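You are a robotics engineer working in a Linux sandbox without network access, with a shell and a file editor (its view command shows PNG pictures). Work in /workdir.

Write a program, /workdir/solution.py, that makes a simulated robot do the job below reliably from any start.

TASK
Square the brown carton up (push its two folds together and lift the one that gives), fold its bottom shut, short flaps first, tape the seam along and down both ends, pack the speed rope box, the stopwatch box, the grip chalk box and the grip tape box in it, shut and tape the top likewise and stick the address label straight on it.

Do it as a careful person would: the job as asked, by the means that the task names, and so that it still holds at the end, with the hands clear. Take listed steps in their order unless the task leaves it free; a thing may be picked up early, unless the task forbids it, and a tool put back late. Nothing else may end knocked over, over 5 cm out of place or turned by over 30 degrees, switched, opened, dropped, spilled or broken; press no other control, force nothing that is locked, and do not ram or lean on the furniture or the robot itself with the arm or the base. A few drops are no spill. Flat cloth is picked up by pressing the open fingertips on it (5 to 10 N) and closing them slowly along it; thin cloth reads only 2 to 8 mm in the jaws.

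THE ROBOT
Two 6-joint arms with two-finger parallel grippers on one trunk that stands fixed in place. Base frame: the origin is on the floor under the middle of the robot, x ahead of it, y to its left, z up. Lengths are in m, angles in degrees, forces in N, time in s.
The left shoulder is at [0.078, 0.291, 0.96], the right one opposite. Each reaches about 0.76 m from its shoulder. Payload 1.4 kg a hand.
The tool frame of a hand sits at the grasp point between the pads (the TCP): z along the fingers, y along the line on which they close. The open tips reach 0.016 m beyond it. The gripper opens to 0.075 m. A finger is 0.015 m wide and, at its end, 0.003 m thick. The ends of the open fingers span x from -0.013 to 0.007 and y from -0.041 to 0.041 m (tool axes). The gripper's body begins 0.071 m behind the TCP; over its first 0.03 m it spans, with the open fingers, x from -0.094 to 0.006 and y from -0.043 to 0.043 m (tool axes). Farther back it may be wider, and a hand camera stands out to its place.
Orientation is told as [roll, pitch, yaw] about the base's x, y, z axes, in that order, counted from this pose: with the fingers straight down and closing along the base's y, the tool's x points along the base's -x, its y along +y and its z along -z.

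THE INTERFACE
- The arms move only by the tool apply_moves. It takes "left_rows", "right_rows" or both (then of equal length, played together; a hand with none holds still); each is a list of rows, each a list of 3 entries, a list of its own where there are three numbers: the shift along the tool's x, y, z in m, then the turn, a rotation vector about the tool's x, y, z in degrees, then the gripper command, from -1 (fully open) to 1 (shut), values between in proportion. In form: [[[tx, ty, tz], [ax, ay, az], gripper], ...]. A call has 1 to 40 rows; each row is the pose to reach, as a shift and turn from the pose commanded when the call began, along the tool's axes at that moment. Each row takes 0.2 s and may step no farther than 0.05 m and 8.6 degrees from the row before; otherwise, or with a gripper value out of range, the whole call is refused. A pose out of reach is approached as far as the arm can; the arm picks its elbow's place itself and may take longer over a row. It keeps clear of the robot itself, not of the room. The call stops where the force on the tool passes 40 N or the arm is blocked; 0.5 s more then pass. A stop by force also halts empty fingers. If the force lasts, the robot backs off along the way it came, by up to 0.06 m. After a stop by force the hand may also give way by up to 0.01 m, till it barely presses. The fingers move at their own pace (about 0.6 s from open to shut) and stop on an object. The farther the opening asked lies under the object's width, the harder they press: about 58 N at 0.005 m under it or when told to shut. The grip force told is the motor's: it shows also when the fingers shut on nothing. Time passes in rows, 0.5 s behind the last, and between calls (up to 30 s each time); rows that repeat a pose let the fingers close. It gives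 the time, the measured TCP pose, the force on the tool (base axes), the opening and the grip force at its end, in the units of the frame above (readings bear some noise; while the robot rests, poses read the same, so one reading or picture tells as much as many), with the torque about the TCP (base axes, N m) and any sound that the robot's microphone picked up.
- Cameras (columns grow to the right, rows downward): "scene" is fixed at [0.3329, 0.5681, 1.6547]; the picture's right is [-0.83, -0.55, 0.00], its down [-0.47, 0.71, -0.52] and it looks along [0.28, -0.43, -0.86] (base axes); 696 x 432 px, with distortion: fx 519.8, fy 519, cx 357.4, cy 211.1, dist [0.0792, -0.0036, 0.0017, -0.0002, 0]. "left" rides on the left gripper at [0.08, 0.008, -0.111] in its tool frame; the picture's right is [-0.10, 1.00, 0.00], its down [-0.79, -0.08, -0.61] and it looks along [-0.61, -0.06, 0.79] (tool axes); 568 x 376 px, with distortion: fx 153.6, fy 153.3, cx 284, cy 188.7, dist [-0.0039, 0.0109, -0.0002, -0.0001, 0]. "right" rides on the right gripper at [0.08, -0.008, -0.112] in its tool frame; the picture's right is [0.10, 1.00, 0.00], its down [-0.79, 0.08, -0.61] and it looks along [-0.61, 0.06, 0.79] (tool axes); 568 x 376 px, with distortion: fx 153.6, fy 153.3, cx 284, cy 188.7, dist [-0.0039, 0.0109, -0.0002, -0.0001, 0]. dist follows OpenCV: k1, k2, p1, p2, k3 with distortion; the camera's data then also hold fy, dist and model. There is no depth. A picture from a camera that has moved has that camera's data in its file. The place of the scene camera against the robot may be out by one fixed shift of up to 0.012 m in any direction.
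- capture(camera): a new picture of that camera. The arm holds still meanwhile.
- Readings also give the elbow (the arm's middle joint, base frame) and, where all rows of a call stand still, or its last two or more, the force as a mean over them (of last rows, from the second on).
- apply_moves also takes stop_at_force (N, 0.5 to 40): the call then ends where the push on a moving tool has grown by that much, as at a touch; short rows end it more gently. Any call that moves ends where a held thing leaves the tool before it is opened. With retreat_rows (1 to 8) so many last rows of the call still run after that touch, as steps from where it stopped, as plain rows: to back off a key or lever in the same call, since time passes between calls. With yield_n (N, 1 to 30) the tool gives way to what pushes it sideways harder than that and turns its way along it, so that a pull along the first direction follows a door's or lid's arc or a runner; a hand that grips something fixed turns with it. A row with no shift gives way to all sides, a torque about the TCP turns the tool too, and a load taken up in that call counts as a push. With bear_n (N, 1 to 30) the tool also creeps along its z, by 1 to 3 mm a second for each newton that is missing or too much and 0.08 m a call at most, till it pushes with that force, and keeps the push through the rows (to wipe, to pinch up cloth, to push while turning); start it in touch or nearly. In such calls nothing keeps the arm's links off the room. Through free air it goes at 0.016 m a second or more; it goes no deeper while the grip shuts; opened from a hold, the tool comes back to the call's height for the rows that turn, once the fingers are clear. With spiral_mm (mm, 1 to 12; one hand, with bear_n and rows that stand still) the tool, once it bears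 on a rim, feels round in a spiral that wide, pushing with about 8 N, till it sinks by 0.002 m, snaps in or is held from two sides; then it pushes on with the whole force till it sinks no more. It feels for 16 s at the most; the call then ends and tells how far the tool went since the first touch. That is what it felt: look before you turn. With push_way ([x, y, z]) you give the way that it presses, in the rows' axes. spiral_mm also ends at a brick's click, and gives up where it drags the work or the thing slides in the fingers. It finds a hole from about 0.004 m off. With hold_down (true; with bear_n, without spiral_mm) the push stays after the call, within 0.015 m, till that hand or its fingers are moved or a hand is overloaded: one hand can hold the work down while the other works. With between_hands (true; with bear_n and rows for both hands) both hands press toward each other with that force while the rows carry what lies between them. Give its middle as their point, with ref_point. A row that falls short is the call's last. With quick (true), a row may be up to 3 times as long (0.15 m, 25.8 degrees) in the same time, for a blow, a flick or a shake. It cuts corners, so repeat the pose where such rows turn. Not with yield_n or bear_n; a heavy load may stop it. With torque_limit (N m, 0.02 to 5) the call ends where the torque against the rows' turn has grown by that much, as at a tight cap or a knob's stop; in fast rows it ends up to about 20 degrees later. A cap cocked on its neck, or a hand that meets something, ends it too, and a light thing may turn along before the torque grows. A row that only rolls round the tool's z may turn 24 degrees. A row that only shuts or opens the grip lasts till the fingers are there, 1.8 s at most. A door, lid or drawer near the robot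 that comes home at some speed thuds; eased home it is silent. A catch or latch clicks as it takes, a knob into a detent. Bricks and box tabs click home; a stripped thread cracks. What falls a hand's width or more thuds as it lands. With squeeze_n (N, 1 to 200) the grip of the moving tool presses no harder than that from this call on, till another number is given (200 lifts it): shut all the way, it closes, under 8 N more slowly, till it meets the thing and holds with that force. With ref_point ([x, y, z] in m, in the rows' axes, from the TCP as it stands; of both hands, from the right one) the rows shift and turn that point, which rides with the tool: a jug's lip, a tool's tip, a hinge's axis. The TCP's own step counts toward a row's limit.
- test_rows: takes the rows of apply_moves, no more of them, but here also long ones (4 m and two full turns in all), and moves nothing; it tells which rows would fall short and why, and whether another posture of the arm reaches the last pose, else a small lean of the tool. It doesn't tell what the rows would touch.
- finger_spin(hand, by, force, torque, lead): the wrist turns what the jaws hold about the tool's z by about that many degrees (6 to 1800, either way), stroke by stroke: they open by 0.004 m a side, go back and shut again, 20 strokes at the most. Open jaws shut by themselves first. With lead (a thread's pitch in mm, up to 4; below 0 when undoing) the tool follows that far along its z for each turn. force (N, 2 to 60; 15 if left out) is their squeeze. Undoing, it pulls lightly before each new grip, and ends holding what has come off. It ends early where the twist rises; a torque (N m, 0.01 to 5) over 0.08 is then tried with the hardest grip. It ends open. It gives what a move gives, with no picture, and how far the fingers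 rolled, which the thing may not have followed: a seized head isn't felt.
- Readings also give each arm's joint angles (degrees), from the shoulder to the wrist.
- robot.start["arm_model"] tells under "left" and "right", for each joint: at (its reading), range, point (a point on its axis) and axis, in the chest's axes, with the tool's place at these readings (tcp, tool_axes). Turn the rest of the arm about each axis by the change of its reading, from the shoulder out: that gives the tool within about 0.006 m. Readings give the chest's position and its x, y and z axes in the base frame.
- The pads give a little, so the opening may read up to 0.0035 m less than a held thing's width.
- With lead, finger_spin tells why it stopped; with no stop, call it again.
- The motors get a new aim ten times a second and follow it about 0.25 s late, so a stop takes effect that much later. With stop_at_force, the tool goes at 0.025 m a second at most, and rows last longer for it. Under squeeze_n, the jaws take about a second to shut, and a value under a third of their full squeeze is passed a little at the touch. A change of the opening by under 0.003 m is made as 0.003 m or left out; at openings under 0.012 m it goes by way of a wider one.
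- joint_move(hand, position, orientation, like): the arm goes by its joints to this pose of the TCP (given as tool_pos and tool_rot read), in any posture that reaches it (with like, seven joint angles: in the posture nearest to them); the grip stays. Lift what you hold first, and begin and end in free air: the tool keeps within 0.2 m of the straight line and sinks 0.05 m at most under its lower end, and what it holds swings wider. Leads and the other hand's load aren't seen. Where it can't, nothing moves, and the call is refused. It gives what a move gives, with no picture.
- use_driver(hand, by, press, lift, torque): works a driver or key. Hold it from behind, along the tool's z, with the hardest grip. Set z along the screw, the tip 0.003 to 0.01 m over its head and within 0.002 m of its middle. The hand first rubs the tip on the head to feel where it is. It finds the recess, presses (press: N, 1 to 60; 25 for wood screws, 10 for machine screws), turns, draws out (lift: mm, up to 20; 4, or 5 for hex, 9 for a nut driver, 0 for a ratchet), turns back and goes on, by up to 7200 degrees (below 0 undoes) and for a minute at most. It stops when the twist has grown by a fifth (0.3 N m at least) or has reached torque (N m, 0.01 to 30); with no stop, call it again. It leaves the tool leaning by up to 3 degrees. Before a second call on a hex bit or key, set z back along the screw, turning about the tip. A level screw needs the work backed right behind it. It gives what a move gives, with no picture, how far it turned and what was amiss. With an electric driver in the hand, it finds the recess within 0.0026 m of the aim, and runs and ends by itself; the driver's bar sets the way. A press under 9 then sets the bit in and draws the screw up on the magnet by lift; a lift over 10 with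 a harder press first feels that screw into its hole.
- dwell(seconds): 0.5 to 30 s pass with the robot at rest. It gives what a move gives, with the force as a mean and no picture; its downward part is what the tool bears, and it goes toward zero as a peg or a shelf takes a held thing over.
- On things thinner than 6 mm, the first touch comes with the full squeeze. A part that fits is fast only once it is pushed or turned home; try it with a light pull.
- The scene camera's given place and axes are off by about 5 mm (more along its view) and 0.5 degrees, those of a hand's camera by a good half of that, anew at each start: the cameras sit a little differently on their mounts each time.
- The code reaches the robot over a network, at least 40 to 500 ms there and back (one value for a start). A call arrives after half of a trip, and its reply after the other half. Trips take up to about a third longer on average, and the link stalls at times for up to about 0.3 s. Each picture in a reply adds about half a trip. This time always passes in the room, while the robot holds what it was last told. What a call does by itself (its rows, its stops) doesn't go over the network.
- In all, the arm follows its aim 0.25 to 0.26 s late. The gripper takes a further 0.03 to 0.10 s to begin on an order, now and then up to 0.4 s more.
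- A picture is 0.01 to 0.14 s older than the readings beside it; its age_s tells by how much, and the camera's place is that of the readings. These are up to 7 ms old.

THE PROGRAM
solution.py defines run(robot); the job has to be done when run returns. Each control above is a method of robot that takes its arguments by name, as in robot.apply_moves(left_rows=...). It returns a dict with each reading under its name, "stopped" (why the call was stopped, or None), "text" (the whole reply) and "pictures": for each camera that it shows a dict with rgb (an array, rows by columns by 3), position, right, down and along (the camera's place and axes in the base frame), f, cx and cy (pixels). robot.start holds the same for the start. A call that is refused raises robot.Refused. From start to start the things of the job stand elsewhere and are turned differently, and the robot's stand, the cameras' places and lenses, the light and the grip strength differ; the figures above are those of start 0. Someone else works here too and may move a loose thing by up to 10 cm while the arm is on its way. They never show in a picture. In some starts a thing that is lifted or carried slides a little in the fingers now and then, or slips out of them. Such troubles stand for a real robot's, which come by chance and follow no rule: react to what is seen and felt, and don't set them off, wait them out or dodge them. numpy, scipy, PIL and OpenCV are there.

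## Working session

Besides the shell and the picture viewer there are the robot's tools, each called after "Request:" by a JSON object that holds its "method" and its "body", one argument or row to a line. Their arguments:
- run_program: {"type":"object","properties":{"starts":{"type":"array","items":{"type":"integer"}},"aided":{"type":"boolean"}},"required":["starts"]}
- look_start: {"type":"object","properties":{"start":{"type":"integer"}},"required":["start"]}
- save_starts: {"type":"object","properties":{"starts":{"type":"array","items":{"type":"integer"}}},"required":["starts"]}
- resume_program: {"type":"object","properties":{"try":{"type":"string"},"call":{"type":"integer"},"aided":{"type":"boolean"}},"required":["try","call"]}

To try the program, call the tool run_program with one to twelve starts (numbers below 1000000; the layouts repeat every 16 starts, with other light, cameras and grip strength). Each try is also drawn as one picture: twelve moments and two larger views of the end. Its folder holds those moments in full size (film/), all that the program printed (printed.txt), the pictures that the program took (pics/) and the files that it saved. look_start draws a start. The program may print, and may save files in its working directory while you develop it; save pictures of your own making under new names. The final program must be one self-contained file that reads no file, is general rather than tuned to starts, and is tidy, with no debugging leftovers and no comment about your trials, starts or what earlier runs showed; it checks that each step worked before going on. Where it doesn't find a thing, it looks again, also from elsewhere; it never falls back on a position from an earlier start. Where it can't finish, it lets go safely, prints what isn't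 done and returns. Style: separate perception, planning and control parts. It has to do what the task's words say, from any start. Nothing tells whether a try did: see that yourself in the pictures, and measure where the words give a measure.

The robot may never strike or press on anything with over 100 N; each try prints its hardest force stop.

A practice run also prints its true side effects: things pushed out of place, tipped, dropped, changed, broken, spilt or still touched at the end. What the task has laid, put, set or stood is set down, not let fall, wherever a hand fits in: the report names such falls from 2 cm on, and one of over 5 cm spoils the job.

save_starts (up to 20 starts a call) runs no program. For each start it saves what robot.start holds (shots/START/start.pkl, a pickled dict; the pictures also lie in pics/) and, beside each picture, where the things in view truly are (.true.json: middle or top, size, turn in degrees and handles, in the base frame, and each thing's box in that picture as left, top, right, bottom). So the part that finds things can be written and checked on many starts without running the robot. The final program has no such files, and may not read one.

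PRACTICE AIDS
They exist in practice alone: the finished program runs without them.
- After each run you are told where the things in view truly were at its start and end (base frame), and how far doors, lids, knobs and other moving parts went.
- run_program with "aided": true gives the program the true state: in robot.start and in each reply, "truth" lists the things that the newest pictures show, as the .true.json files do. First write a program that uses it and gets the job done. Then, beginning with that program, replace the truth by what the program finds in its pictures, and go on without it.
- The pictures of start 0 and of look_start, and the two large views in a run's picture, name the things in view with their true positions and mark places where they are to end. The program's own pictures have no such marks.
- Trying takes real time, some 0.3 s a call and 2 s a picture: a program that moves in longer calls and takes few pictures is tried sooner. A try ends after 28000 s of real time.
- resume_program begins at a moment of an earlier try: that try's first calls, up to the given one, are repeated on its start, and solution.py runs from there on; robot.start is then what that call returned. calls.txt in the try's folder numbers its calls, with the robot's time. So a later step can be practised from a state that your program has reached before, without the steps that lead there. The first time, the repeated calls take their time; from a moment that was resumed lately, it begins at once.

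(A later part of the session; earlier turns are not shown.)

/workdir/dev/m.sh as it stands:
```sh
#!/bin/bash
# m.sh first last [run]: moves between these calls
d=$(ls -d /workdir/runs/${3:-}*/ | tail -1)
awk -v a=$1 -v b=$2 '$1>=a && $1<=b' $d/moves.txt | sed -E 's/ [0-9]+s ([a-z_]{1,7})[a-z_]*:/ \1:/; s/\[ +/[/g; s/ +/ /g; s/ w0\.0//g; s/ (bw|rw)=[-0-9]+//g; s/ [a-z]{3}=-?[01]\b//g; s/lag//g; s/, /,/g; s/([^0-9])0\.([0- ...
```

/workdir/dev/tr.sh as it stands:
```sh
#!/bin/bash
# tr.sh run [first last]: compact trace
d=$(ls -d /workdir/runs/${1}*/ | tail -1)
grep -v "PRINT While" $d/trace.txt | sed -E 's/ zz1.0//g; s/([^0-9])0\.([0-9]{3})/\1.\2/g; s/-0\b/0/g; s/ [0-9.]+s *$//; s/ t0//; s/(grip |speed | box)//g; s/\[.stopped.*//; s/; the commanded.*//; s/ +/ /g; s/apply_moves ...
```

```bash
cd /workdir/dev; sed -n 110,200p src/20_gestures.py; grep -h "left the tool" ../runs/10[2-5]*/trace.txt | grep '!!' | cut -c1-330 | head -40
```

```text
def spreading_pushes(carton):
    return {hand: FlapPush(carton, 2 + SIDE[hand], -1,
                           lambda angle, s=SIDE[hand]: from_rpy(s * np.interp(-angle, (0, 60, 90, 125), (6, 0, 0, 15)), -15, 0))
            for hand in HANDS}


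def flaps_pushed(pushes, *arguments, **settings):
    return {hand: push.way(*arguments, **settings) for hand, push in pushes.items()}


def presser(carton):
    """The open fingertips on both short flaps."""
    return Way(carton.pose @ at_tip(vec(0, -0.018, 0.046), rz(90) @ from_rpy(0, -25, 0)), WIDE)


def astride(carton, angle, aside=False, force=0.0):
    """The open fingertips on both long flaps, near the end at which the tape is cut; set aside, they follow the left flap and push it."""
    span = 2 * (0.076 - 0.052 * sind(angle) + 0.002 * cosd(angle))
    point = vec(-0.06, aside * max(0, span - WIDE) / 2, 0.053 + 0.052 * cosd(angle))
    pose = at_tip(point, axes((sind(40), 0, -cosd(40)), -Z))
    return Way(carton.pose @ pose, min(span, WIDE), -force * carton.pose.R @ vec(0, cosd(angle), sind(angle)),
               pose.local(point + aside * min(span, WIDE) / 2 * Y))


def holding_down(carton):
    """The force of the hand astride the seam, a little along its fingers to spare the wrist."""
    return carton.pose.R @ vec(2.7, 0, -16)


def steadying(carton):
    """A closed fingertip beside the tape, clear of the gun's way."""
    return Way(carton.pose @ at_tip(vec(-0.04, 0.052, 0.05), axes((0.433, -0.75, -0.5), -Z) @ rz(270)), SHUT, -12 * Z)


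def by_the_sides(carton, point, pitch, force=0.0, gap=0.0, roll=40):
    """Both closed fingertips on the long walls, on the line across the carton through this point."""
    R = rz(carton.heading)
    return {hand: Way(at_tip(point - s * (0.08 + gap) * R[:, 1], R @ from_rpy(roll * s, pitch, 0)), SHUT, s * force * R[:, 1])
            for hand, s in SIDE.items()}


def fingertip_on(hand, point, push=FREE):
    return Way(at_tip(point, from_rpy(30 * SIDE[hand], -15, 0)), SHUT, push, loose=True)


class Squaring:
    """The left fingertip stops the left fold on the mat; the right hand pushes the other fold toward it and up.

    The flat carton gives only to a push at the height of its hinge, which is where the edge of one finger stands while the other
    rests on the mat. Once it is a little open, the fold is taken between the open fingertips."""

    FLAT = 2.0

    def __init__(self, carton):
        self.floor = Pose((*carton.hinge(3).at(0, 0, -carton.HINGE[3])[:2], MAT), rz(carton.pose.yaw))
        self.facing, self.along = self.floor.R @ rz(90), self.floor.R[:, 0]
        self.flat = carton.shear < 15
        self.start = self.FLAT if self.flat else carton.shear

    def stop(self, gap=0.0, push=FREE):
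        return Way(at_tip(self.floor.at(-0.104 - gap, 0, 0), self.facing @ from_rpy(-43, 0, 0)), SHUT, push, loose=True)

    def diagonal(self, shear):
        return self.floor.R @ unit(vec(0.2 + 0.15 * cosd(shear), 0, 0.15 * sind(shear)))

    def fold(self, shear, push=FREE, gap=0.0):
        if self.flat:
            jaws, roll, on_wall, at = 0.008, 40, vec(0.15 + gap, 0, 0), TIP + 0.007 * Y
        else:
            jaws, roll, at = 0.03, np.interp(shear, (90, 135), (36, 24)), TIP - 0.015 * Y
            on_wall = vec(0.137 + gap, 0, -np.interp(shear, (20, 50), (0.009, 0.004)) - gap * sind(shear))
        R = self.facing @ from_rpy(roll, -10 * (not self.flat), 0)
        return Way(Pose(self.floor.at(vec(0.1, 0, 0.0037) + ry(-shear) @ on_wall) - R @ at, R), jaws, push, at, loose=True)

    def raising(self, shear, force=4.0):
        """It takes a great force to break the flat carton open, and little afterward."""
        force = np.interp(shear, (17, 26, 40, 80), (force, min(force, 12), 8, 4)) if self.flat else min(4, 1.5 + (shear - self.start) / 12)
        return {"left": self.stop(0, 0.85 * force * (self.diagonal(shear) @ self.along) * self.along - 8 * Z),
                "right": self.fold(shear, -force * self.diagonal(shear) - np.interp(shear, (self.FLAT, 6), (4, 0)) * Z)}

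    def overbending(self, shear):
        """Pressed from above, the tube stays in place by itself."""
        return self.fold(shear, -1.2 * self.along - 5 * Z)

    def around(self, pressed=False):
        """Both hands a little way off the folds."""
        return {"left": self.stop(0.007, -8 * Z * pressed), "right": self.fold(self.start, -3 * Z * (pressed and self.flat), 0.012)}


   !! 160 apply_moves stopped in row 12 (right hand): the held thing left the tool; the commanded pose is now the measured one ['stopped in row 12 (right hand): the held thing left the tool; the commanded pose is now the measured one']
   !! 79 apply_moves stopped in row 21 (right hand): the held thing left the tool; the commanded pose is now the measured one ['stopped in row 21 (right hand): the held thing left the tool; the commanded pose is now the measured one']
   !! 406 apply_moves stopped in row 6 (right hand): the held thing left the tool; the commanded pose is now the measured one ['stopped in row 6 (right hand): the held thing left the tool; the commanded pose is now the measured one']
   !! 84 apply_moves stopped in row 20 (right hand): the held thing left the tool; the commanded pose is now the measured one ['stopped in row 20 (right hand): the held thing left the tool; the commanded pose is now the measured one']
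   !! 521 apply_moves stopped in row 6 (left hand): the held thing left the tool; the commanded pose is now the measured one ['stopped in row 6 (left hand): the held thing left the tool; the commanded pose is now the measured one']
   !! 807 apply_moves stopped in row 9 (left hand): the held thing left the tool; the commanded pose is now the measured one ['stopped in row 9 (left hand): the held thing left the tool; the commanded pose is now the measured one']
   !! 786 apply_moves stopped in row 9 (left hand): the held thing left the tool; the commanded pose is now the measured one ['stopped in row 9 (left hand): the held thing left the tool; the commanded pose is now the measured one']
   !! 623 apply_moves stopped in row 9 (left hand): the held thing left the tool; the commanded pose is now the measured one ['stopped in row 9 (left hand): the held thing left the tool; the commanded pose is now the measured one']
   !! 712 apply_moves stopped in row 9 (left hand): the held thing left the tool; the commanded pose is now the measured one ['stopped in row 9 (left hand): the held thing left the tool; the commanded pose is now the measured one']
   !! 92 apply_moves stopped in row 19 (right hand): the held thing left the tool; the commanded pose is now the measured one ['stopped in row 19 (right hand): the held thing left the tool; the commanded pose is now the measured one']
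   !! 787 apply_moves stopped in row 7 (right hand): the held thing left the tool; the commanded pose is now the measured one ['stopped in row 7 (right hand): the held thing left the tool; the commanded pose is now the measured one']
   !! 219 apply_moves stopped in row 6 (right hand): the held thing left the tool; the commanded pose is now the measured one ['stopped in row 6 (right hand): the held thing left the tool; the commanded pose is now the measured one']
   !! 94 apply_moves stopped in row 18 (right hand): the held thing left the tool; the commanded pose is now the measured one ['stopped in row 18 (right hand): the held thing left the tool; the commanded pose is now the measured one']
   !! 116 apply_moves stopped in row 11 (right hand): the held thing left the tool; the commanded pose is now the measured one ['stopped in row 11 (right hand): the held thing left the tool; the commanded pose is now the measured one']
   !! 137 apply_moves stopped in row 6 (right hand): the held thing left the tool; the commanded pose is now the measured one ['stopped in row 6 (right hand): the held thing left the tool; the commanded pose is now the measured one']
```

```bash
cd /workdir/runs; grep -A1 "!!.*left the tool" 10[1-5]*/trace.txt | grep -v '!!' | grep -v '^--' | cut -c1-150; echo; grep -h "While trying" 105*/printed.txt 103*/printed.txt | cut -c1-140 | sed -E 's/row [0-9]+/row N/; s/\[[^]]*\]//' | sort | uniq -c | sort -rn
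```

```text
102_start4/trace.txt-  162 FAILED in break_open: stopped in row 12 (right hand): the held thing left the tool; the commanded pose is now the measured 
102_start6/trace.txt-  81 FAILED in overbend_folds: stopped in row 21 (right hand): the held thing left the tool; the commanded pose is now the measur
102_start9/trace.txt-  408 FAILED in put_in: stopped in row 6 (right hand): the held thing left the tool; the commanded pose is now the measured one
103_start11/trace.txt-  86 FAILED in overbend_folds: stopped in row 20 (right hand): the held thing left the tool; the commanded pose is now the measu
103_start11/trace.txt-     523 FAILED in ferry: stopped in row 6 (left hand): the held thing left the tool; the commanded pose is now the measured one
103_start11/trace.txt-   809 FAILED in bring_flaps_together: stopped in row 9 (left hand): the held thing left the tool; the commanded pose is now the
103_start14/trace.txt-   788 FAILED in bring_flaps_together: stopped in row 9 (left hand): the held thing left the tool; the commanded pose is now the
103_start15/trace.txt-   625 FAILED in bring_flaps_together: stopped in row 9 (left hand): the held thing left the tool; the commanded pose is now the
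103_start4/trace.txt-   714 FAILED in bring_flaps_together: stopped in row 9 (left hand): the held thing left the tool; the commanded pose is now the 
105_start17/trace.txt-  94 FAILED in overbend_folds: stopped in row 19 (right hand): the held thing left the tool; the commanded pose is now the measu
105_start17/trace.txt-  789 FAILED in lay_label: stopped in row 7 (right hand): the held thing left the tool; the commanded pose is now the measured o
105_start19/trace.txt-    221 FAILED in put_gun: stopped in row 6 (right hand): the held thing left the tool; the commanded pose is now the measured o
105_start22/trace.txt-  96 FAILED in overbend_folds: stopped in row 18 (right hand): the held thing left the tool; the commanded pose is now the measu
105_start22/trace.txt-  118 FAILED in overbend_folds: stopped in row 11 (right hand): the held thing left the tool; the commanded pose is now the meas
105_start22/trace.txt-  139 FAILED in overbend_folds: stopped in row 6 (right hand): the held thing left the tool; the commanded pose is now the measu

     14 While trying to square the carton up: the fingers slipped off the folds
     10 While trying to move the carton: the right hand cannot reach 
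      4 While trying to tape the seam: stopped in row N (left hand): the held thing left the tool; the commanded pose is now the measured one
      4 While trying to square the carton up: stopped in row N (right hand): the held thing left the tool; the commanded pose is now the measured o
      3 While trying to square the carton up: a pose was out of reach
      3 While trying to move the stopwatch box: the stopwatch box has been moved
      3 While trying to move the stopwatch box: a pose was out of reach
      2 While trying to tape the seam: the right hand cannot reach 
      2 While trying to square the carton up: stopped in row N (right hand): the force on the tool passed its limit at 40 N (the readings are from a
      2 While trying to move the speed rope box: the speed rope box has been moved
      2 While trying to move the speed rope box: the fingers did not get hold of the speed rope box
      2 While trying to move the grip tape box: the grip tape box has been moved
      2 While trying to lay the label on: the label feeder has been moved
      2 While trying to lay the label on: the address label has slipped out of the fingers
      2 While trying to lay the label on: a pose was out of reach
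      1 While trying to tape the seam: the fingers did not get hold of the flap
      1 While trying to square the carton up: stopped in row N (right hand): the held thing left the tool; the commanded pose is now the measured on
      1 While trying to square the carton up: stopped in row N (left hand): the arm was blocked; the commanded pose is now the measured one
      1 While trying to spread the long flaps: a pose was out of reach
      1 While trying to pack the grip tape box: the fingers met something
      1 While trying to pack the grip tape box: the carton is nowhere to be seen
      1 While trying to move the stopwatch box: the right hand cannot reach 
      1 While trying to move the stopwatch box: the fingers did not get hold of the stopwatch box
      1 While trying to move the grip tape box: the right hand cannot reach 
      1 While trying to move the grip tape box: the left hand cannot reach 
      1 While trying to move the grip tape box: the fingers met something
      1 While trying to move the grip tape box: a pose was out of reach
      1 While trying to move the grip chalk box: the grip chalk box has been moved
      1 While trying to move the grip chalk box: the fingers did not get hold of the grip chalk box
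      1 While trying to move the grip chalk box: stopped in row N (left hand): the held thing left the tool; the commanded pose is now the measured 
      1 While trying to move the grip chalk box: a pose was out of reach
      1 While trying to move the carton: stopped in row N (right hand): the arm was blocked; the commanded pose is now the measured one
      1 While trying to move the carton: stopped in row N (right hand): the arm was blocked (hand on something outside); the commanded pose is now 
      1 While trying to lay the tape gun ready: stopped in row N (right hand): the held thing left the tool; the commanded pose is now the measured 
      1 While trying to lay the label on: stopped in row N (right hand): the held thing left the tool; the commanded pose is now the measured one
```

```bash
cd /workdir/dev; sed -n 320,530p src/40_skills.py
```

```text
def look_at_flaps(worker, expected):
    """Looks at the carton, whose flaps should now stand at these angles, or else about where they were."""
    carton = worker.carton
    ranges = {wall: (min(angle, carton.upper[wall]) - 10, min(90, max(angle, carton.upper[wall]) + 20)) for wall, angle in expected.items()}
    return worker.look("carton", carton.folded(expected), carton, flaps=ranges)


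def swing(hands, pushes, start, goal, holder=None, most=0.5):
    """Turns flaps step by step, pushing the harder the more they lag, and returns how far they went.

    A hand that holds the carton pushes back."""
    sign, angles, moments = np.sign(goal - start), dict.fromkeys(pushes, start), dict.fromkeys(pushes, 0.15)
    for _ in range(int(abs(goal - start) / 10) + 8):
        pace = min(sign * goal, sign * np.mean(list(angles.values())) + 14)
        ahead = {hand: sign * min(pace, sign * angle + 14) for hand, angle in angles.items()}
        ways = {hand: push.way(ahead[hand], moments[hand]) for hand, push in pushes.items()}
        if holder:
            ways[holder] = Way(push=ways[OTHER[holder]].push * (-1, -1, 0) - 2 * Z)
        hands.together(ways, speed=0.04)
        for hand, push in pushes.items():
            angles[hand] = push.angle(hands.pose(hand), ahead[hand])
            moments[hand] = np.clip(moments[hand] + 0.008 * sign * (ahead[hand] - angles[hand]), 0.1, most)
        if all(sign * (goal - angle) < 5 for angle in angles.values()) or max(np.linalg.norm(hands.lag(hand)) for hand in pushes) > 0.03:
            break
    return angles


def crease_short_flap(worker, hand):
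    """One hand holds the open tube by a long flap; the other overbends a short flap, so that it stays about shut.

    Until a short flap stands between the long ones, a push at its middle would shear the tube: it begins next to the held wall."""
    hands, holder, wall, held = worker.hands, OTHER[hand], 1 - SIDE[hand], 2 + SIDE[hand]
    if holder not in worker.pinching:
        worker.pinch(holder, lambda carton: side_pinch(carton, holder, held), 0.06 * Z, WIDE, 20)
        hands.move(holder, Way(push=-2 * Z))
    if hand in worker.pinching:
        worker.unpinch(hand, 0.06 * Z - 0.02 * SIDE[hand] * Y, (0.015, 0.03, 0.045, 0.06))
        worker.look("carton")
    carton = worker.carton
    square, start, aside = carton.sheared(90, held), carton.upper[wall], max(carton.upper[::2]) < 25
    push = short_flap_push(square, hand)
    first = short_flap_push(carton.sheared(85, held), hand, ASIDE) if aside else push

    def ease_off(path, *angles):
        hands.together(*[{hand: path.way(angle), holder: Way(push=-2 * Z)} for angle in angles], speed=0.05)

    worker.go(**{hand: first.way(start, gap=0.06, beyond=0.04 * (start < 30))})
    hands.move(hand, first.way(start, gap=0.018), speed=0.06)
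    hands.settle(hand)
    if aside:
        if swing(hands, {hand: first}, start, 50, holder, 0.4)[hand] < 33:
            ease_off(first, start)
            hands.move(hand, first.way(start, gap=0.04))
            return let_tube_relax(worker, holder)
        start = 26
        ease_off(first, 35, start)
        hands.move(hand, first.way(start, gap=0.012), push.way(start, gap=0.012), speed=0.06, rest=2)
    swing(hands, {hand: push}, start, 140, holder)
    ease_off(push, 110, 90, 75)
    hands.move(hand, push.way(70, gap=0.06))
    worker.things["carton"] = square
    look_at_flaps(worker, {wall: 80})


def let_tube_relax(worker, holder):
    """Lifted off the mat, a tube that has been sheared too far springs back."""
    hands, carton = worker.hands, worker.carton
    hands.move(holder, Way(hands.target(holder)) + 0.02 * Z, Way(hands.target(holder), push=-2 * Z), speed=0.05, rest=2)
    worker.look("carton", *[carton.sheared(shear, 2 - SIDE[holder]) for shear in (80, 90, 100)], flaps={0: (0, 20), 2: (0, 20)})


def press_top_short_flaps(worker):
    hands, pushes = worker.hands, top_short_flap_pushes(worker.carton)
    start = min(worker.carton.upper[::2])
    worker.go(**shifted(flaps_pushed(pushes, start, gap=0.025), 0.06 * Z))
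    hands.together(flaps_pushed(pushes, start, gap=0.012), speed=0.06, rest=2)
    swing(hands, pushes, start, 128)
    hands.together(*[flaps_pushed(pushes, angle) for angle in (105, 85, 70)], speed=0.05)
    hands.together(flaps_pushed(pushes, 65, gap=0.05))
    look_at_flaps(worker, {0: 74, 2: 74})


def turned_flap(carton, wall, angle):
    pose = end_pinch(carton, wall, angle)
    return Way(pose, push=-4 * Z * (angle > 0), at=pose.local(carton.pose.at(-0.075, 0, 0.05)))


def turn_long_flap(worker, wall, bend=60):
    """The left hand turns a long flap over the short ones and keeps hold of it; for the first, the right hand holds these down."""
    hands, carton, start = worker.hands, worker.carton, worker.carton.upper[wall]
    outward = carton.hinge(wall).R @ rx(-start) @ Z
    worker.pinch("left", lambda _: end_pinch(carton, wall, start), 0.045 * outward - 0.03 * carton.pose.R[:, 0] * (start > -30))
    if start < -10:
        hands.move("left", *[turned_flap(carton, wall, angle) for angle in np.linspace(start, 0, 6)[1:]], spin=20, rest=2)
    if wall == 1:
        worker.things["carton"] = carton.folded({wall: max(start, 0)})
        worker.go(right=presser(carton) + 0.1 * Z)
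        hands.move("right", presser(carton) + 0.03 * Z, presser(carton).pushing(-3 * Z), speed=0.06, rest=3)
    for angles in ((5, 10, 20), (30, 40), (50, 56, bend)):
        hands.move("left", *[turned_flap(carton, wall, max(angle, start)) for angle in angles], spin=20, rest=3)
    if wall == 1:
        hands.move("right", presser(carton) + (0.02 * Z - 0.01 * carton.pose.R[:, 1]), presser(carton) + 0.08 * Z, speed=0.08)
    worker.things["carton"] = carton.folded({wall: bend})


def crease_long_flap(worker, wall):
    """Let go, a long flap springs back by half of its greatest bend."""
    hands, carton = worker.hands, worker.carton
    turn_long_flap(worker, wall, 68)
    if wall == 1:
        hands.move("right", presser(carton) + (0.1 * Z - 0.15 * carton.pose.R[:, 1]), speed=0.08)
    hands.move("left", turned_flap(carton, wall, 38).pushing(FREE), spin=25, rest=2)
    worker.unpinch("left", 0.02 * Z - 0.055 * carton.pose.R[:, 0], (0.012, 0.025))
    worker.things["carton"] = carton
    look_at_flaps(worker, {wall: 34, 0: 86, 2: 86})


def take_over_flap(worker, push):
    """The right fingertip takes a long flap over from the left hand and presses it shut."""
    worker.hands.move("right", push.way(57, gap=0.03), push.way(57), push.way(57, 0.18), speed=0.06, rest=2)
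    worker.unpinch("left", off_the_end(worker.carton, worker.hands.target("left")), (0.012,))
    worker.hands.move("right", push.way(70, 0.3), push.way(80, 0.35), push.way(92, 0.48), speed=0.04, rest=2)


def crease_spread_flap(worker):
    """A flap that has been spread springs back so far that it has to be shut all the way, to keep the short flaps down."""
    carton, push = worker.carton, covering_push(worker.carton)
    turn_long_flap(worker, 1)
    take_over_flap(worker, push)
    worker.hands.move("right", push.way(70, 0.1), push.way(50), push.way(30), push.way(30, gap=0.02, beyond=0.04), speed=0.05)
    worker.things["carton"] = carton
    look_at_flaps(worker, {1: 28, 0: 84, 2: 84})


def press_long_flaps(worker):
    hands, pushes = worker.hands, long_flap_pushes(worker.carton)
    start = min(worker.carton.upper[1::2]) - 3
    worker.go(**shifted(flaps_pushed(pushes, start, gap=0.015), 0.04 * Z))
    hands.together(flaps_pushed(pushes, start, gap=0.012), speed=0.06, rest=2)
    for angle, moment in ((start + 7, 0.1), (max(45, start + 15), 0.25), (60, 0.32), (75, 0.33), (92, 0.4)):
        hands.together(flaps_pushed(pushes, angle, moment), speed=0.04)
    hands.together(flaps_pushed(pushes, 70), flaps_pushed(pushes, 50), speed=0.05)
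    hands.together(shifted(flaps_pushed(pushes, 45, gap=0.03), 0.02 * Z))
    look_at_flaps(worker, {1: 48, 3: 48})


def taping_needs(carton):
    taping = Taping(carton, GUN_TAPING_GRASP)
    first, second = [Taping.APPROACH[1], Taping.FIRST_HALF[-1]], [Taping.SECOND_HALF[1], Taping.LAST_WALL[-1], Taping.CUT[-1]]
    guns = [Gun(taping.way(*row).pose @ GUN_TAPING_GRASP.inverse()) for row in Taping.APPROACH + Taping.leaving(62)[:1]]
    return [carton] + guns, taping.moments(second, steadying(carton)) + taping.moments(first, astride(carton, 90))


def sealing_needs(carton, bend):
    shapes, moments = taping_needs(carton)
    moments += [{"left": Way(end_pinch(carton, 1, angle), SHUT), "right": presser(carton)} for angle in (0, bend)]
    return shapes, moments + [{"left": Way(end_pinch(carton, wall, angle), SHUT)}
                              for wall in (1, 3) for angle in (min(0, carton.upper[wall]), bend)]


def sealing_place(worker):
    return worker.carton.put(max(0.487, mat_front(worker) + 0.09), -0.065, -33)


def fold_bottom(worker):
    for hand, side in SIDE.items():
        worker.until(lambda: worker.carton.upper[1 - side] > 62, lambda: crease_short_flap(worker, hand), "fold a short flap", 5)

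    def pose_on(carton):
        return side_pinch(carton, "left", 3)

    def needs(carton):
        shapes, moments = sealing_needs(carton, 68)
        return shapes, moments + [flaps_pushed(long_flap_pushes(carton), angle) for angle in (28, 92)] + [{"left": Way(pose_on(carton), SHUT)}]

    bring(worker, sealing_place(worker), needs, functools.partial(tow, hand="left", pose_on=pose_on, weight=0), (0, -5, 5, -10, 10), 1)
    for wall in (1, 3):
        worker.until(lambda: worker.carton.upper[wall] > 18, lambda: crease_long_flap(worker, wall), "fold a long flap")
    worker.until(lambda: min(worker.carton.upper[1::2]) > 41, lambda: press_long_flaps(worker), "press the long flaps down")


def fold_top(worker):
    def needs(carton):
        shapes, moments = sealing_needs(carton, 60)
        pushes, near = top_short_flap_pushes(carton), long_flap_pushes(carton)["right"]
        for wall, push in ((1, covering_push(carton)), (3, near)):
            pose = end_pinch(carton, wall, 60)
            moments += [{"left": Way(pose) + shift, "right": push.way(57)} for shift in (FREE, off_the_end(carton, pose))]
        moments += [{"left": astride(carton, 25, True), "right": near.way(90)}]
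        return shapes, moments + [flaps_pushed(pushes, angle) for angle in (0, 128)] + [{"right": Way(towing_pinch(carton), SHUT)}]

    bring(worker, sealing_place(worker), needs, functools.partial(tow, hand="right", pose_on=towing_pinch, weight=2), (0, -5, 5, -10, 10), 1)
    worker.until(lambda: min(worker.carton.upper[::2]) > 50, lambda: press_top_short_flaps(worker), "fold the short flaps")
    worker.until(lambda: worker.carton.upper[1] > 18, lambda: crease_spread_flap(worker), "fold a long flap")


# =====================================================================================
# The job: taping
# =====================================================================================

GUN_JAWS, GUN_HANDLE = 0.06, 0.0217


def take_gun(worker, grasp):
    if "right" not in worker.cargo:
        worker.pick("right", "tape gun", Way(grasp, GUN_JAWS), GUN_HANDLE, 200, -(worker.things["tape gun"].pose @ grasp).R[:, 2])


def put_gun(worker, place):
    worker.carry("right", place, GUN_JAWS)
    worker.look("tape gun", hands=["right"], views=[worker.picture("right")])
```

```bash
cd /workdir/dev; ./tr.sh 105_start21 0 200 | head -60; ./m.sh 40 125 105_start21 | head -70
```

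```text
0 0s survey
 carton (.389,-.099,.729) y-110 zz0.0 sh3 up[0 0 0 0] ERR 1,-1,0 y0.3 t1 sh0 up[0 0 0 0]
 mat (.392,-.074,.721) y-1 
 tape gun (.484,-.465,.749) y-6 ERR -1,1,0 y0.7
 label feeder (.667,-.257,.756) y-17 ERR 2,0,0 y0.1
 rope (.375,.326,.738) y128 ERR -1,0,0 y0.0
 chalk (.517,.189,.738) y162 ERR 0,0,0 y0.2
 tape (.555,.318,.737) y36 ERR 0,0,0 y0.7
 stopwatch (.380,.183,.734) y110 ERR 0,0,-1 y0.3 TILT 1
 placard (.656,.110,.720) y-8 no truth
36 46s square_up
 36 46s make_room (.389,-.099,.729) y-96 zz0.0 sh3 up[0 0 0 0]
 36 46s shift_box chalk 5
 36 46s ferry chalk (.487,.239,.740) y0
 ~38 chalk 1v (.518,.188,.738) y162 sup0.66 ERR 1,-1,0 y0.2
 ~50 chalk 1v (.485,.240,.740) y-179 sup0.62 ERR 0,1,2 y0.6
 50 102s drag_flat (.419,-.114,.729) y-106 zz0.0 sh3 up[0 0 0 0]
 ~54 carton 2v (.386,-.097,.728) y-110 zz0.0 sh3 up[0 -1 0 1] sup0.80 ERR -2,1,0 y0.4 t1 sh0 up[nan -1 0 1]
 ~59 carton 2v (.418,-.110,.728) y-108 zz0.0 sh3 up[1 -2 0 2] sup0.79 ERR -1,0,0 y0.4 t1 sh0 up[nan -2 0 2]
 59 123s break_open
 59 123s take_by_the_folds
 ~63 carton 2v (.418,-.110,.728) y-109 zz0.0 sh3 up[1 -1 -1 2] sup0.66 ERR -1,-1,0 y0.3 t1 sh0 up[1 -1 -1 2]
 73 FAILED in break_open: the fingers slipped off the folds
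 73 148s recover
 ~80 carton 2v (.421,-.103,.728) y-109 zz0.0 sh3 up[0 -1 -1 1] sup0.72 ERR 0,0,0 y0.2 t1 sh-1 up[0 -1 -1 1]
 80 160s break_open
 80 160s take_by_the_folds
 ~84 carton 2v (.422,-.103,.728) y-109 zz0.0 sh3 up[1 -1 -1 1] sup0.65 ERR 0,0,0 y0.2 t1 sh0 up[1 -1 -1 1]
 94 FAILED in break_open: the fingers slipped off the folds
 94 184s recover
 ~101 carton 2v (.420,-.107,.728) y-109 zz0.0 sh3 up[0 -1 -1 0] sup0.69 ERR 0,-1,0 y0.3 t1 sh0 up[0 -1 -1 0]
 101 196s break_open
 101 196s take_by_the_folds
 ~105 carton 2v (.420,-.106,.728) y-109 zz0.0 sh3 up[1 -1 -1 1] sup0.66 ERR 0,-1,0 y0.2 t1 sh0 up[1 -1 -1 1]
 112 FAILED in break_open: the fingers slipped off the folds
 112 216s recover
 ~119 carton 2v (.422,-.104,.728) y-109 zz0.0 sh3 up[1 0 -1 0] sup0.68 ERR 0,-1,0 y0.3 t1 sh0 up[1 0 -1 0]
 119 228s break_open
 119 228s take_by_the_folds
 ~123 carton 2v (.422,-.104,.728) y-109 zz0.0 sh3 up[1 -1 -1 0] sup0.64 ERR 1,-1,0 y0.3 t1 sh0 up[1 -1 -1 0]
 133 FAILED in break_open: the fingers slipped off the folds
 133 253s recover
 ~140 carton 2v (.423,-.104,.728) y-109 zz0.0 sh3 up[0 -1 -1 -1] sup0.70 ERR 1,-1,0 y0.4 t1 sh0 up[0 -1 -1 -1]
 140 264s break_open
 140 264s take_by_the_folds
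 ~144 carton 2v (.422,-.104,.728) y-109 zz0.0 sh3 up[1 -1 -1 1] sup0.64 ERR 0,-1,0 y0.3 t1 sh0 up[1 -1 -1 1]
 154 FAILED in break_open: the fingers slipped off the folds
 154 289s recover
 ~161 carton 2v (.423,-.103,.728) y-110 zz0.0 sh3 up[0 -1 -1 0] sup0.62 ERR 2,-2,0 y0.6 t1 sh-1 up[0 -1 -1 0]
 161 301s break_open
 161 301s take_by_the_folds
 ~165 carton 2v (.421,-.102,.728) y-109 zz0.0 sh3 up[1 -1 -1 1] sup0.65 ERR 0,0,0 y0.3 t1 sh-1 up[1 -1 -1 1]
 172 FAILED in break_open: the fingers slipped off the folds
 172 321s recover
 ~179 carton 2v (.423,-.102,.728) y-109 zz0.0 sh3 up[0 -1 -1 0] sup0.71 ERR 1,-1,0 y0.2 t1 sh0 up[0 -1 -1 0]
 179 333s break_open
 179 333s take_by_the_folds
 ~183 carton 2v (.421,-.100,.728) y-109 zz0.0 sh3 up[1 -1 -1 0] sup0.65 ERR 0,0,0 y0.1 t1 sh-1 up[1 -1 -1 0]
 190 FAILED in break_open: the fingers slipped off the folds
 190 353s recover
40 ferry:158 l [2 0 4] F[0 0 2] w75.0 | [.406,-.024,.724] y-109 t0 lw=2
41 ferry:158 l [1 0 4] F[0 0 1] w75.0 | [.406,-.024,.724] y-109 t0 lw=2
42 ferry:158 l [1 0 5] F[0 0 1] w51.0 | [.406,-.024,.724] y-109 t0 lw=2
43 ferry:159 l [-1 0 -1] F[0 0 -3] w51.0 | [.406,-.024,.724] y-109 t0 lw=2
44 ferry:159 l [8 -3 5] F[1 0 6] w51.0 | [.406,-.024,.724] y-109 t0 lw=2
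45 ferry:159 l [7 -3 5] F[1 0 4] w51.0 | [.406,-.024,.724] y-109 t0 lw=2
46 ferry:159 l [4 -2 3] F[0 0 2] w51.0 | [.406,-.024,.724] y-109 t0 lw=2
47 ferry:159 l [1 -2 1] F[0 0 1] w51.0 | [.406,-.024,.724] y-109 t0 lw=2
48 ferry:159 l [1 -1 3] F[0 0 2] w74.0 | [.406,-.024,.724] y-109 t0 lw=2
49 ferry:159 l [2 -1 3] F[0 0 0] w74.0 | [.406,-.024,.724] y-109 t0 lw=2
51 drag_fl:57 l [2 4 0] F[0 2 3] | [.406,-.024,.724] y-109 t0 lw=2
52 drag_fl:57 r [2 -1 3] F[-1 -1 2] | [.406,-.024,.724] y-109 t0 lw=2
55 drag_fl:59 l [7 -1 -2] F[1 0 -3] r [4 0 -4] F[1 1 -5] | [.407,-.024,.724] y-109 t0 lw=2
56 drag_fl:61 l [1 -5 -2] F[3 -4 -7] r [5 1 -4] F[4 1 -9] | [.435,-.035,.724] y-108 t0 lw=2
57 drag_fl:62 l [4 -2 4] F[1 -1 -1] r [5 -2 2] F[1 0 -1] | [.435,-.035,.724] y-108 t0 lw=2
60 take_by:212 l [-4 -4 0] F[-1 -1 -1] | [.435,-.035,.724] y-108 t0 lw=2
61 take_by:212 r [1 2 1] F[0 2 -2] w8.0 | [.435,-.035,.724] y-108 t0 lw=2
64 take_by:215 l [0 -1 3] F[0 0 0] r [0 1 1] F[0 0 0] w8.0 | [.435,-.035,.724] y-108 t0 lw=2
65 take_by:216 l [0 -1 3] F[0 0 0] | [.435,-.035,.724] y-108 t0 lw=2
66 take_by:216 l [1 -1 1] F[0 -1 -1] | [.435,-.035,.724] y-108 t0 lw=2
67 take_by:216 l [1 -1 0] F[0 0 0] | [.435,-.035,.724] y-108 t0 lw=2
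68 take_by:217 l [3 -1 0] F[0 0 -8] r [4 0 3] F[0 1 -4] w7.7 | [.435,-.035,.724] y-108 t0 lw=2
69 take_by:219 r [5 8 2] F[2 5 -5] w8.2 | [.435,-.035,.724] y-108 t0 lw=2
70 lead_fo:225 l [2 0 -1] F[0 -2 -8] r [5 8 2] F[2 7 -8] w8.0 | [.435,-.035,.724] y-108 t0 lw=2
71 lead_fo:225 l [3 0 -1] F[-2 -7 -8] r [5 8 3] F[5 13 -8] w8.6 | [.435,-.035,.724] y-108 t0 lw=2
72 lead_fo:225 l [1 -3 -1] F[-2 -8 -9] r [4 4 2] F[4 11 -6] w8.4 | [.435,-.035,.724] y-108 t0 lw=2
73 lead_fo:225 l [2 -2 -1] F[-2 -8 -9] r [-7 -25 -16] F[0 -1 0] w8.0 | [.439,-.027,.724] y-108 t0 lw=2
74 square_:313 l [-1 -4 -1] F[0 -2 -3] | [.439,-.027,.724] y-108 t0 lw=2
75 square_:313 l [2 -1 2] F[0 0 0] | [.439,-.027,.724] y-108 t0 lw=2
76 square_:313 r [-1 1 -1] F[0 1 -1] w8.0 | [.439,-.027,.724] y-108 t0 lw=2
77 square_:313 r [-1 1 0] F[0 0 0] w20.0 | [.439,-.027,.724] y-108 t0 lw=2
78 square_:313 r [4 -2 1] F[0 -1 1] w20.0 | [.439,-.027,.724] y-108 t0 lw=2
81 take_by:212 l [-1 0 -6] F[0 -1 -2] | [.439,-.027,.724] y-108 t0 lw=2
82 take_by:212 r [1 -1 -3] F[0 0 0] w8.0 | [.439,-.027,.724] y-108 t0 lw=2
85 take_by:215 l [-1 0 3] F[0 0 0] r [0 0 0] F[0 0 0] w8.0 | [.439,-.027,.724] y-108 t0 lw=2
86 take_by:216 l [5 -2 0] F[1 -1 0] | [.439,-.027,.724] y-108 t0 lw=2
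87 take_by:216 l [1 -1 1] F[0 1 1] | [.439,-.027,.724] y-108 t0 lw=2
88 take_by:216 l [2 0 1] F[0 1 1] | [.439,-.027,.724] y-108 t0 lw=2
89 take_by:217 l [0 1 0] F[0 1 -7] r [2 0 3] F[0 -1 -1] w7.7 | [.439,-.027,.724] y-108 t0 lw=2
90 take_by:219 r [7 14 2] F[3 8 -7] w8.3 | [.439,-.027,.724] y-108 t0 lw=2
91 lead_fo:225 l [-1 1 -1] F[-1 -1 -7] r [7 15 2] F[4 10 -10] w8.2 | [.439,-.027,.724] y-108 t0 lw=2
92 lead_fo:225 l [0 1 -1] F[-3 -6 -7] r [6 15 3] F[6 16 -10] w8.6 | [.439,-.027,.724] y-108 t0 lw=2
93 lead_fo:225 l [-2 -1 -1] F[-3 -7 -8] r [5 7 3] F[4 11 -6] w8.5 | [.439,-.027,.724] y-108 t0 lw=2
94 lead_fo:225 l [-2 0 -1] F[-3 -7 -8] r [-7 -26 -15] F[-1 -1 0] w8.0 | [.439,-.027,.724] y-108 t0 lw=2
95 square_:313 l [-2 1 -1] F[0 0 0] | [.438,-.031,.724] y-108 t0 lw=2
96 square_:313 l [1 0 1] F[0 0 0] | [.438,-.031,.724] y-108 t0 lw=2
97 square_:313 r [-1 0 0] F[0 0 0] w8.0 | [.438,-.031,.724] y-108 t0 lw=2
98 square_:313 r [-1 -1 0] F[0 0 0] w20.0 | [.438,-.031,.724] y-108 t0 lw=2
99 square_:313 r [4 -1 3] F[0 -1 2] w20.0 | [.438,-.031,.724] y-108 t0 lw=2
102 take_by:212 l [5 1 1] F[1 1 1] | [.438,-.031,.724] y-108 t0 lw=2
103 take_by:212 r [0 -1 -2] F[0 -1 1] w8.0 | [.438,-.031,.724] y-108 t0 lw=2
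106 take_by:215 l [0 2 0] F[0 1 2] r [1 -1 0] F[0 -1 1] w8.0 | [.438,-.031,.724] y-108 t0 lw=2
107 take_by:217 l [3 0 0] F[0 1 -7] r [2 -1 3] F[0 -1 -1] w7.7 | [.438,-.031,.724] y-108 t0 lw=2
108 take_by:219 r [5 11 2] F[2 6 -7] w8.3 | [.438,-.031,.724] y-108 t0 lw=2
109 lead_fo:225 l [3 0 -1] F[0 -1 -7] r [5 11 2] F[3 8 -9] w8.0 | [.438,-.031,.724] y-108 t0 lw=2
110 lead_fo:225 l [4 -1 -1] F[-2 -7 -7] r [5 11 3] F[5 14 -9] w8.6 | [.438,-.031,.724] y-108 t0 lw=2
111 lead_fo:225 l [1 -3 -2] F[-2 -8 -9] r [4 6 3] F[4 10 -5] w8.5 | [.438,-.031,.724] y-108 t0 lw=2
112 lead_fo:225 l [2 -3 -1] F[-2 -8 -8] r [-2 -27 -14] F[0 -1 1] w8.0 | [.439,-.028,.724] y-108 t0 lw=2
113 square_:313 l [-1 -4 -1] F[0 -2 -2] | [.439,-.028,.724] y-108 t0 lw=2
114 square_:313 l [0 0 1] F[0 0 -1] | [.439,-.028,.724] y-108 t0 lw=2
115 square_:313 r [1 0 1] F[0 0 0] w8.0 | [.439,-.028,.724] y-108 t0 lw=2
116 square_:313 r [1 0 1] F[0 0 0] w20.0 | [.439,-.028,.724] y-108 t0 lw=2
117 square_:313 r [3 -1 2] F[0 -1 1] w20.0 | [.439,-.028,.724] y-108 t0 lw=2
120 take_by:212 l [-1 1 -6] F[1 -1 -2] | [.439,-.028,.724] y-108 t0 lw=2
121 take_by:212 r [2 -1 -2] F[0 0 0] w8.0 | [.439,-.028,.724] y-108 t0 lw=2
124 take_by:215 l [0 0 2] F[0 0 0] r [2 0 1] F[0 0 0] w8.0 | [.439,-.028,.724] y-108 t0 lw=2
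125 take_by:216 l [4 -1 0] F[1 0 0] r [0 0 1] F[0 0 0] w8.0 | [.439,-.028,.724] y-108 t0 lw=2
```

```bash
cd /workdir/dev; cat src/25_planning.py
```

```text
# =====================================================================================
# Planning: places, grasps, viewpoints and routes
# =====================================================================================

HOME, PARK, HIGH = vec(5, 10, 85, 65, 90, 0), vec(-15, 10, 85, 65, 90, 0), vec(0, 5, 70, 60, 90, 0)
LOOKOUTS = [vec(*posture) for posture in itertools.product((-15, 0, 15, 30), (-10, 12, 35), (65, 85, 105), (25, 55, 80), (60, 90, 120), (0,))]
LOOKOUTS += [vec(*posture) for posture in itertools.product((-5, 5, 15), (45,), (55,), (30, 55), (60, 90), (-80,))]
SIDE_ZONE = Block(Pose((0.5, -0.855, TABLE)), (1.0, 0.4, 0.15))
NOTHING = np.zeros((0, 4))


def clearance(balls, obstacles):
    return (obstacles.distances(balls[:, :3]) - balls[:, 3]).min(initial=1.0)


def apart(first, second):
    """The gap between two arms' balls. The robot keeps a wide berth about its upper arms."""
    radii = [balls[:, 3] + 0.04 * (np.arange(len(balls)) >= len(balls) - 5) for balls in (first, second)]
    return (np.linalg.norm(first[:, None, :3] - second[:, :3], axis=-1) - radii[0][:, None] - radii[1]).min()


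class Limb:
    """An arm as it stands, with its jaws' opening and the balls, in the tool's frame, of what it carries."""

    def __init__(self, arm, angles, jaws, cargo=NOTHING):
        self.arm, self.angles, self.jaws, self.cargo = arm, angles, jaws, cargo

    def at(self, angles):
        return Limb(self.arm, angles, self.jaws, self.cargo)

    def balls(self):
        return np.vstack([placed(self.cargo, self.arm.tool(self.angles)), arm_balls(self.arm, self.angles, self.jaws)])

    def ways_off(self):
        """Postures above this one."""
        tool = self.arm.tool(self.angles)
        shifts = (0.05 * Z, 0.12 * Z, 0.04 * Z - 0.06 * tool.R[:, 2])
        postures = [self.arm.solve(self.arm.eased(tool + shift)) for shift in shifts]
        return [posture for posture in postures if self.arm.margin(posture) > 0]


class Planner:
    """Plans among the things as they were last seen. An ease of 1 is comfortable, one of 0 only just possible."""

    def __init__(self, arms, things):
        self.arms, self.things = arms, things

    def others(self, *names):
        return [thing for name, thing in self.things.items() if thing and name not in names + ("mat",)]

    def without(self, *names):
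        return Planner(self.arms, {name: thing for name, thing in self.things.items() if name not in names})

    def obstacles(self, *without):
        return Blocks([SIDE_ZONE] + hulls(self.others(*without)))

    def table(self):
        mat = self.things.get("mat") or Mat(Pose((0.35, 0, MAT)))
        return Blocks([Block(mat.pose @ Pose((0.5 - MAT_SIZE[0] / 2, 0, -0.1)), (1, 2, 0.2))])

    def overhang(self, thing):
        """What it counts against a place that the thing stands out over the table's front or left edge, or the carton over the mat."""
        local = self.things["mat"].pose.local(thing.footing())[:, :2]
        off_table = max(-local[:, 0].min() - MAT_SIZE[0] / 2, local[:, 1].max() - 0.43)
        off_mat = (abs(local) - MAT_SIZE[:2] / 2).max()
        return max(0, off_table - 0.03) / 0.03 + np.clip(off_mat - 0.03, 0, 0.05) / 0.25 * isinstance(thing, Carton)

    def room_for(self, shapes, moments):
        """Balls that cover these shapes, and the arms at these moments."""
        limbs = [Limb(self.arms[hand], self.arms[hand].solve(way.pose_for(self.arms[hand])), WIDE if way.jaws is None else way.jaws)
                 for moment in moments for hand, way in moment.items()]
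        return np.vstack([NOTHING] + [thing_balls(shape) for shape in shapes] + [limb.balls() for limb in limbs if limb.angles is not None])

    def ease(self, name, shapes, moments, room=NOTHING, enough=-9.0):
        """The ease with which these shapes of a thing, and the hands at these moments, fit in; gives up under `enough`.

        The shapes also have to leave some room free, which is given by balls."""
        obstacles, table, fingers = self.obstacles(name), self.table(), 2 * len(FINGER_BALLS)
        worst = min([1.0, clearance(room, Blocks(hulls(shapes))) / 0.02] + [clearance(thing_balls(shape), obstacles) / 0.012 for shape in shapes])
        for moment in moments:
            bodies = []
            for hand, way in moment.items():
                arm = self.arms[hand]
                pose = arm.eased(way.pose, 8) if way.loose else way.pose
                angles = arm.solve(pose)
                worst = min(worst, (arm.margin(angles) + 1) / 8, 1 - pose.gap(way.pose)[1] / 40)
                if worst < enough or angles is None:
                    return worst
                bodies.append(arm_balls(arm, angles, WIDE if way.jaws is None else way.jaws))
                tips, rest = bodies[-1][:fingers], bodies[-1][fingers:]
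                worst = min(worst, min(clearance(tips, obstacles), clearance(rest, obstacles) - 0.005, clearance(rest, table)) / 0.012)
            if len(bodies) == 2:
                worst = min(worst, apart(*bodies) / 0.012)
        return worst

    def merit(self, name, thing, needs, enough=-9.0):
        """How good the thing's place is for needs(thing), which gives what ease() asks for."""
        overhang = self.overhang(thing)
        return -9.0 if 1 - overhang < enough else self.ease(name, *needs(thing), enough=enough + overhang) - overhang

    def station(self, name, wish, needs, turns=(0,), reach=0.12):
        """The thing at the best place near the wished one."""
        steps = np.arange(-reach, reach + 1e-6, 0.015)
        best, best_score = wish, -9.0
        for cost, *change in sorted((math.hypot(x, y) / 0.3 + abs(turn) / 70, x, y, turn) for x in steps for y in steps for turn in turns):
            if 1 - cost < best_score:
                break
            score = self.merit(name, wish.varied(*change), needs, best_score + cost) - cost
            if score > best_score:
                best, best_score = wish.varied(*change), score
        return best

    def glide(self, name, thing, goal):
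        """Poses by which a thing slides to its goal, clear of the others."""
        obstacles, balls = self.obstacles(name), placed(thing_balls(thing), thing.pose.inverse())
        first, last = [clearance(placed(balls, pose), obstacles) for pose in (thing.pose, goal.pose)]

        def slack(path):
            poses = [a.blend(b, t) for a, b in zip([thing.pose] + path, path) for t in np.linspace(0.1, 1, 10)]
            wanted = np.interp(np.linspace(0, 1, len(poses) + 1)[1:], (0, 0.4, 0.6, 1), np.minimum(0.012, (first, 1, 1, last)) - 0.002)
            return min(0, *(clearance(placed(balls, pose), obstacles) - least for pose, least in zip(poses, wanted)))

        path, halfway, steps = [goal.pose], (thing.pose.p + goal.pose.p) / 2, (-0.1, -0.05, -0.02, 0, 0.02, 0.05, 0.1)
        if slack(path) < 0:
            bends = sorted(itertools.product(steps[:-1], steps, (0.5, 0.1, 0.9)), key=lambda bend: math.hypot(*bend[:2]))
            path = max([path] + [[Pose(halfway + (x, y, 0), thing.pose.blend(goal.pose, t).R), goal.pose] for x, y, t in bends], key=slack)
        return path

    def box_holds(self, name):
        """The ways to take hold of a box where it lies, best first: score, hand and grasp."""
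        box, holds = self.things[name], []
        for cost, grasp, opening in box_holds(box):
            if holds and 1 - cost < holds[0][0] - 0.4:
                break
            for hand in HANDS:
                way = Way(box.pose @ grasp, opening)
                score = self.ease(name, [], [{hand: way}], enough=0.2)
                if score > 0.2:
                    holds = sorted(holds + [(score - cost, hand, Way(grasp, opening))], key=lambda hold: -hold[0])
        return holds

    def drag(self, name, spot):
        """The hand, its touch and the goal for drawing a box toward a spot; None if there is no way."""
        box, mat = self.things[name], self.things["mat"]
        step = [] if box.on_the_mat() else [mat.but(pose=mat.pose + 0.015 * Z)]
        obstacles, balls = Blocks([SIDE_ZONE] + hulls(self.others(name) + step)), thing_balls(box)

        def room(there):
            shift = np.r_[there.pose.p - box.pose.p, 0]
            return min(clearance(balls + t * shift, obstacles) for t in np.linspace(0.1, 1, 10))

        def worth(there, cost, hand, touch):
            return self.ease(name, [], [{hand: Way(there.pose @ touch, SHUT)}], enough=-1) - cost

        def far(there):
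            outreach = min(np.linalg.norm((there.pose.p - arm.base.p)[:2]) for arm in self.arms.values())
            return np.linalg.norm(there.pose.p - spot.pose.p) + 4 * max(0, outreach - 0.58)

        touches = [(cost, hand, touch) for hand, arm in self.arms.items() for cost, touch in box_drags(arm, box)
                   if arm.reaches(box.pose @ touch) > 1]
        touches = sorted(touches, key=lambda touch: -worth(box, *touch))[:12]
        goals = [box.varied(length * cosd(way), length * sind(way), 0) for way in range(0, 360, 15) for length in (0.02, 0.04, 0.07, 0.1)]
        for goal in sorted(goals, key=far):
            if not touches or far(goal) > far(box) - 0.008:
                return None
            if room(goal) > min(0.002, room(box) - 0.001):
                best = max(touches, key=lambda touch: min(worth(box, *touch), worth(goal, *touch)))
                if worth(goal, *best) > min(worth(box, *touches[0]), -0.6) - 0.3 > -2.2:
                    return *best[1:], goal

    def route(self, limb, goal, other):
        """The postures by which an arm gets to its goal, and by how much it keeps more than the wanted clearance."""
        obstacles, table, beside, arm = self.obstacles(), self.table(), other.balls(), limb.arm

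        def room(angles):
            balls = limb.at(angles).balls()
            return min(clearance(balls, obstacles), clearance(balls, table), apart(balls, beside) + 0.005, (arm.margin(angles) + 3) / 100)

        ends = [(arm.tool(angles).p, room(angles) - 0.004) for angles in (limb.angles, goal)]

        @functools.cache
        def slack(a, b):
            postures = np.linspace(nodes[a], nodes[b], 2 + int(abs(nodes[a] - nodes[b]).max() / 3))[1:]
            return min(room(q) - min(0.025, *(least + 0.1 * np.linalg.norm(arm.tool(q).p - p) for p, least in ends)) for q in postures)

        nodes, stages = [limb.angles, goal], []
        for postures in (limb.ways_off(), [HOME, PARK, HIGH], limb.at(goal).ways_off()):
            stages.append([()] + [(len(nodes) + k,) for k in range(len(postures))])
            nodes += postures
        paths = sorted(((0, *sum(vias, ()), 1) for vias in itertools.product(*stages)),
                       key=lambda path: sum(abs(nodes[a] - nodes[b]) @ (2, 2, 1.5, 1, 1, 0.5) + 5 for a, b in zip(path, path[1:])))
        best = None
        for path in paths:
            least = min(slack(a, b) for a, b in zip(path, path[1:]))
            if best is None or least > best[1]:
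                best = [nodes[k] for k in path[1:]], least
            if least >= 0:
                break
        return best

    def routes(self, limbs, goals):
        """The hands' routes in the order in which they are best taken, and their least slack."""
        best = None
        for order in itertools.permutations(goals):
            now, plan, least = dict(limbs), [], 1.0
            for hand in order:
                postures, slack = self.route(now[hand], goals[hand], now[OTHER[hand]])
                now[hand], least = now[hand].at(goals[hand]), min(least, slack)
                plan.append((hand, postures))
            if best is None or least > best[1]:
                best = plan, least
            if least >= 0:
                break
        return best

    def lookout(self, limb, other, lens, points, hiding, seen_from, facing=None):
        """The posture that shows these points best, past the hiding blocks and from elsewhere than the places seen from.

        They may be of a surface that is facing some way."""
        arm, lens, beside, hiding = limb.arm, copy.copy(lens), other.balls(), Blocks(hiding)

        def worth(angles):
            lens.pose = arm.tool(angles) @ arm.mount
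            rays = points - lens.pose.p
            distances = np.linalg.norm(rays, axis=1)
            rays, centres = rays / distances[:, None], beside[:, :3] - lens.pose.p
            along = rays @ centres.T
            behind_arm = ((centres ** 2).sum(1) - along ** 2 < beside[:, 3] ** 2) & (along > 0) & (along < distances[:, None])
            seen = lens.shows(points) & ~behind_arm.any(1) & (hiding.hits(lens.pose.p, rays).min(0, initial=9) > distances)
            novelty = min([1.0] + [np.linalg.norm(lens.pose.p - place) / 0.2 for place in seen_from])
            fullness = np.minimum(1, 0.25 / distances) * (1 if facing is None else np.maximum(0, -rays @ facing))
            return (seen * fullness).mean() * (0.2 + 0.8 * novelty) - abs(angles - limb.angles).max() / 600

        obstacles, table = self.obstacles(), self.table()
        for angles in sorted(LOOKOUTS + [limb.angles], key=worth, reverse=True):
            balls = limb.at(angles).balls()
            if angles is limb.angles or min(clearance(balls, obstacles), clearance(balls, table) - 0.03, apart(balls, beside),
                                            arm.margin(angles) / 200) > 0.04:
                return angles
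```

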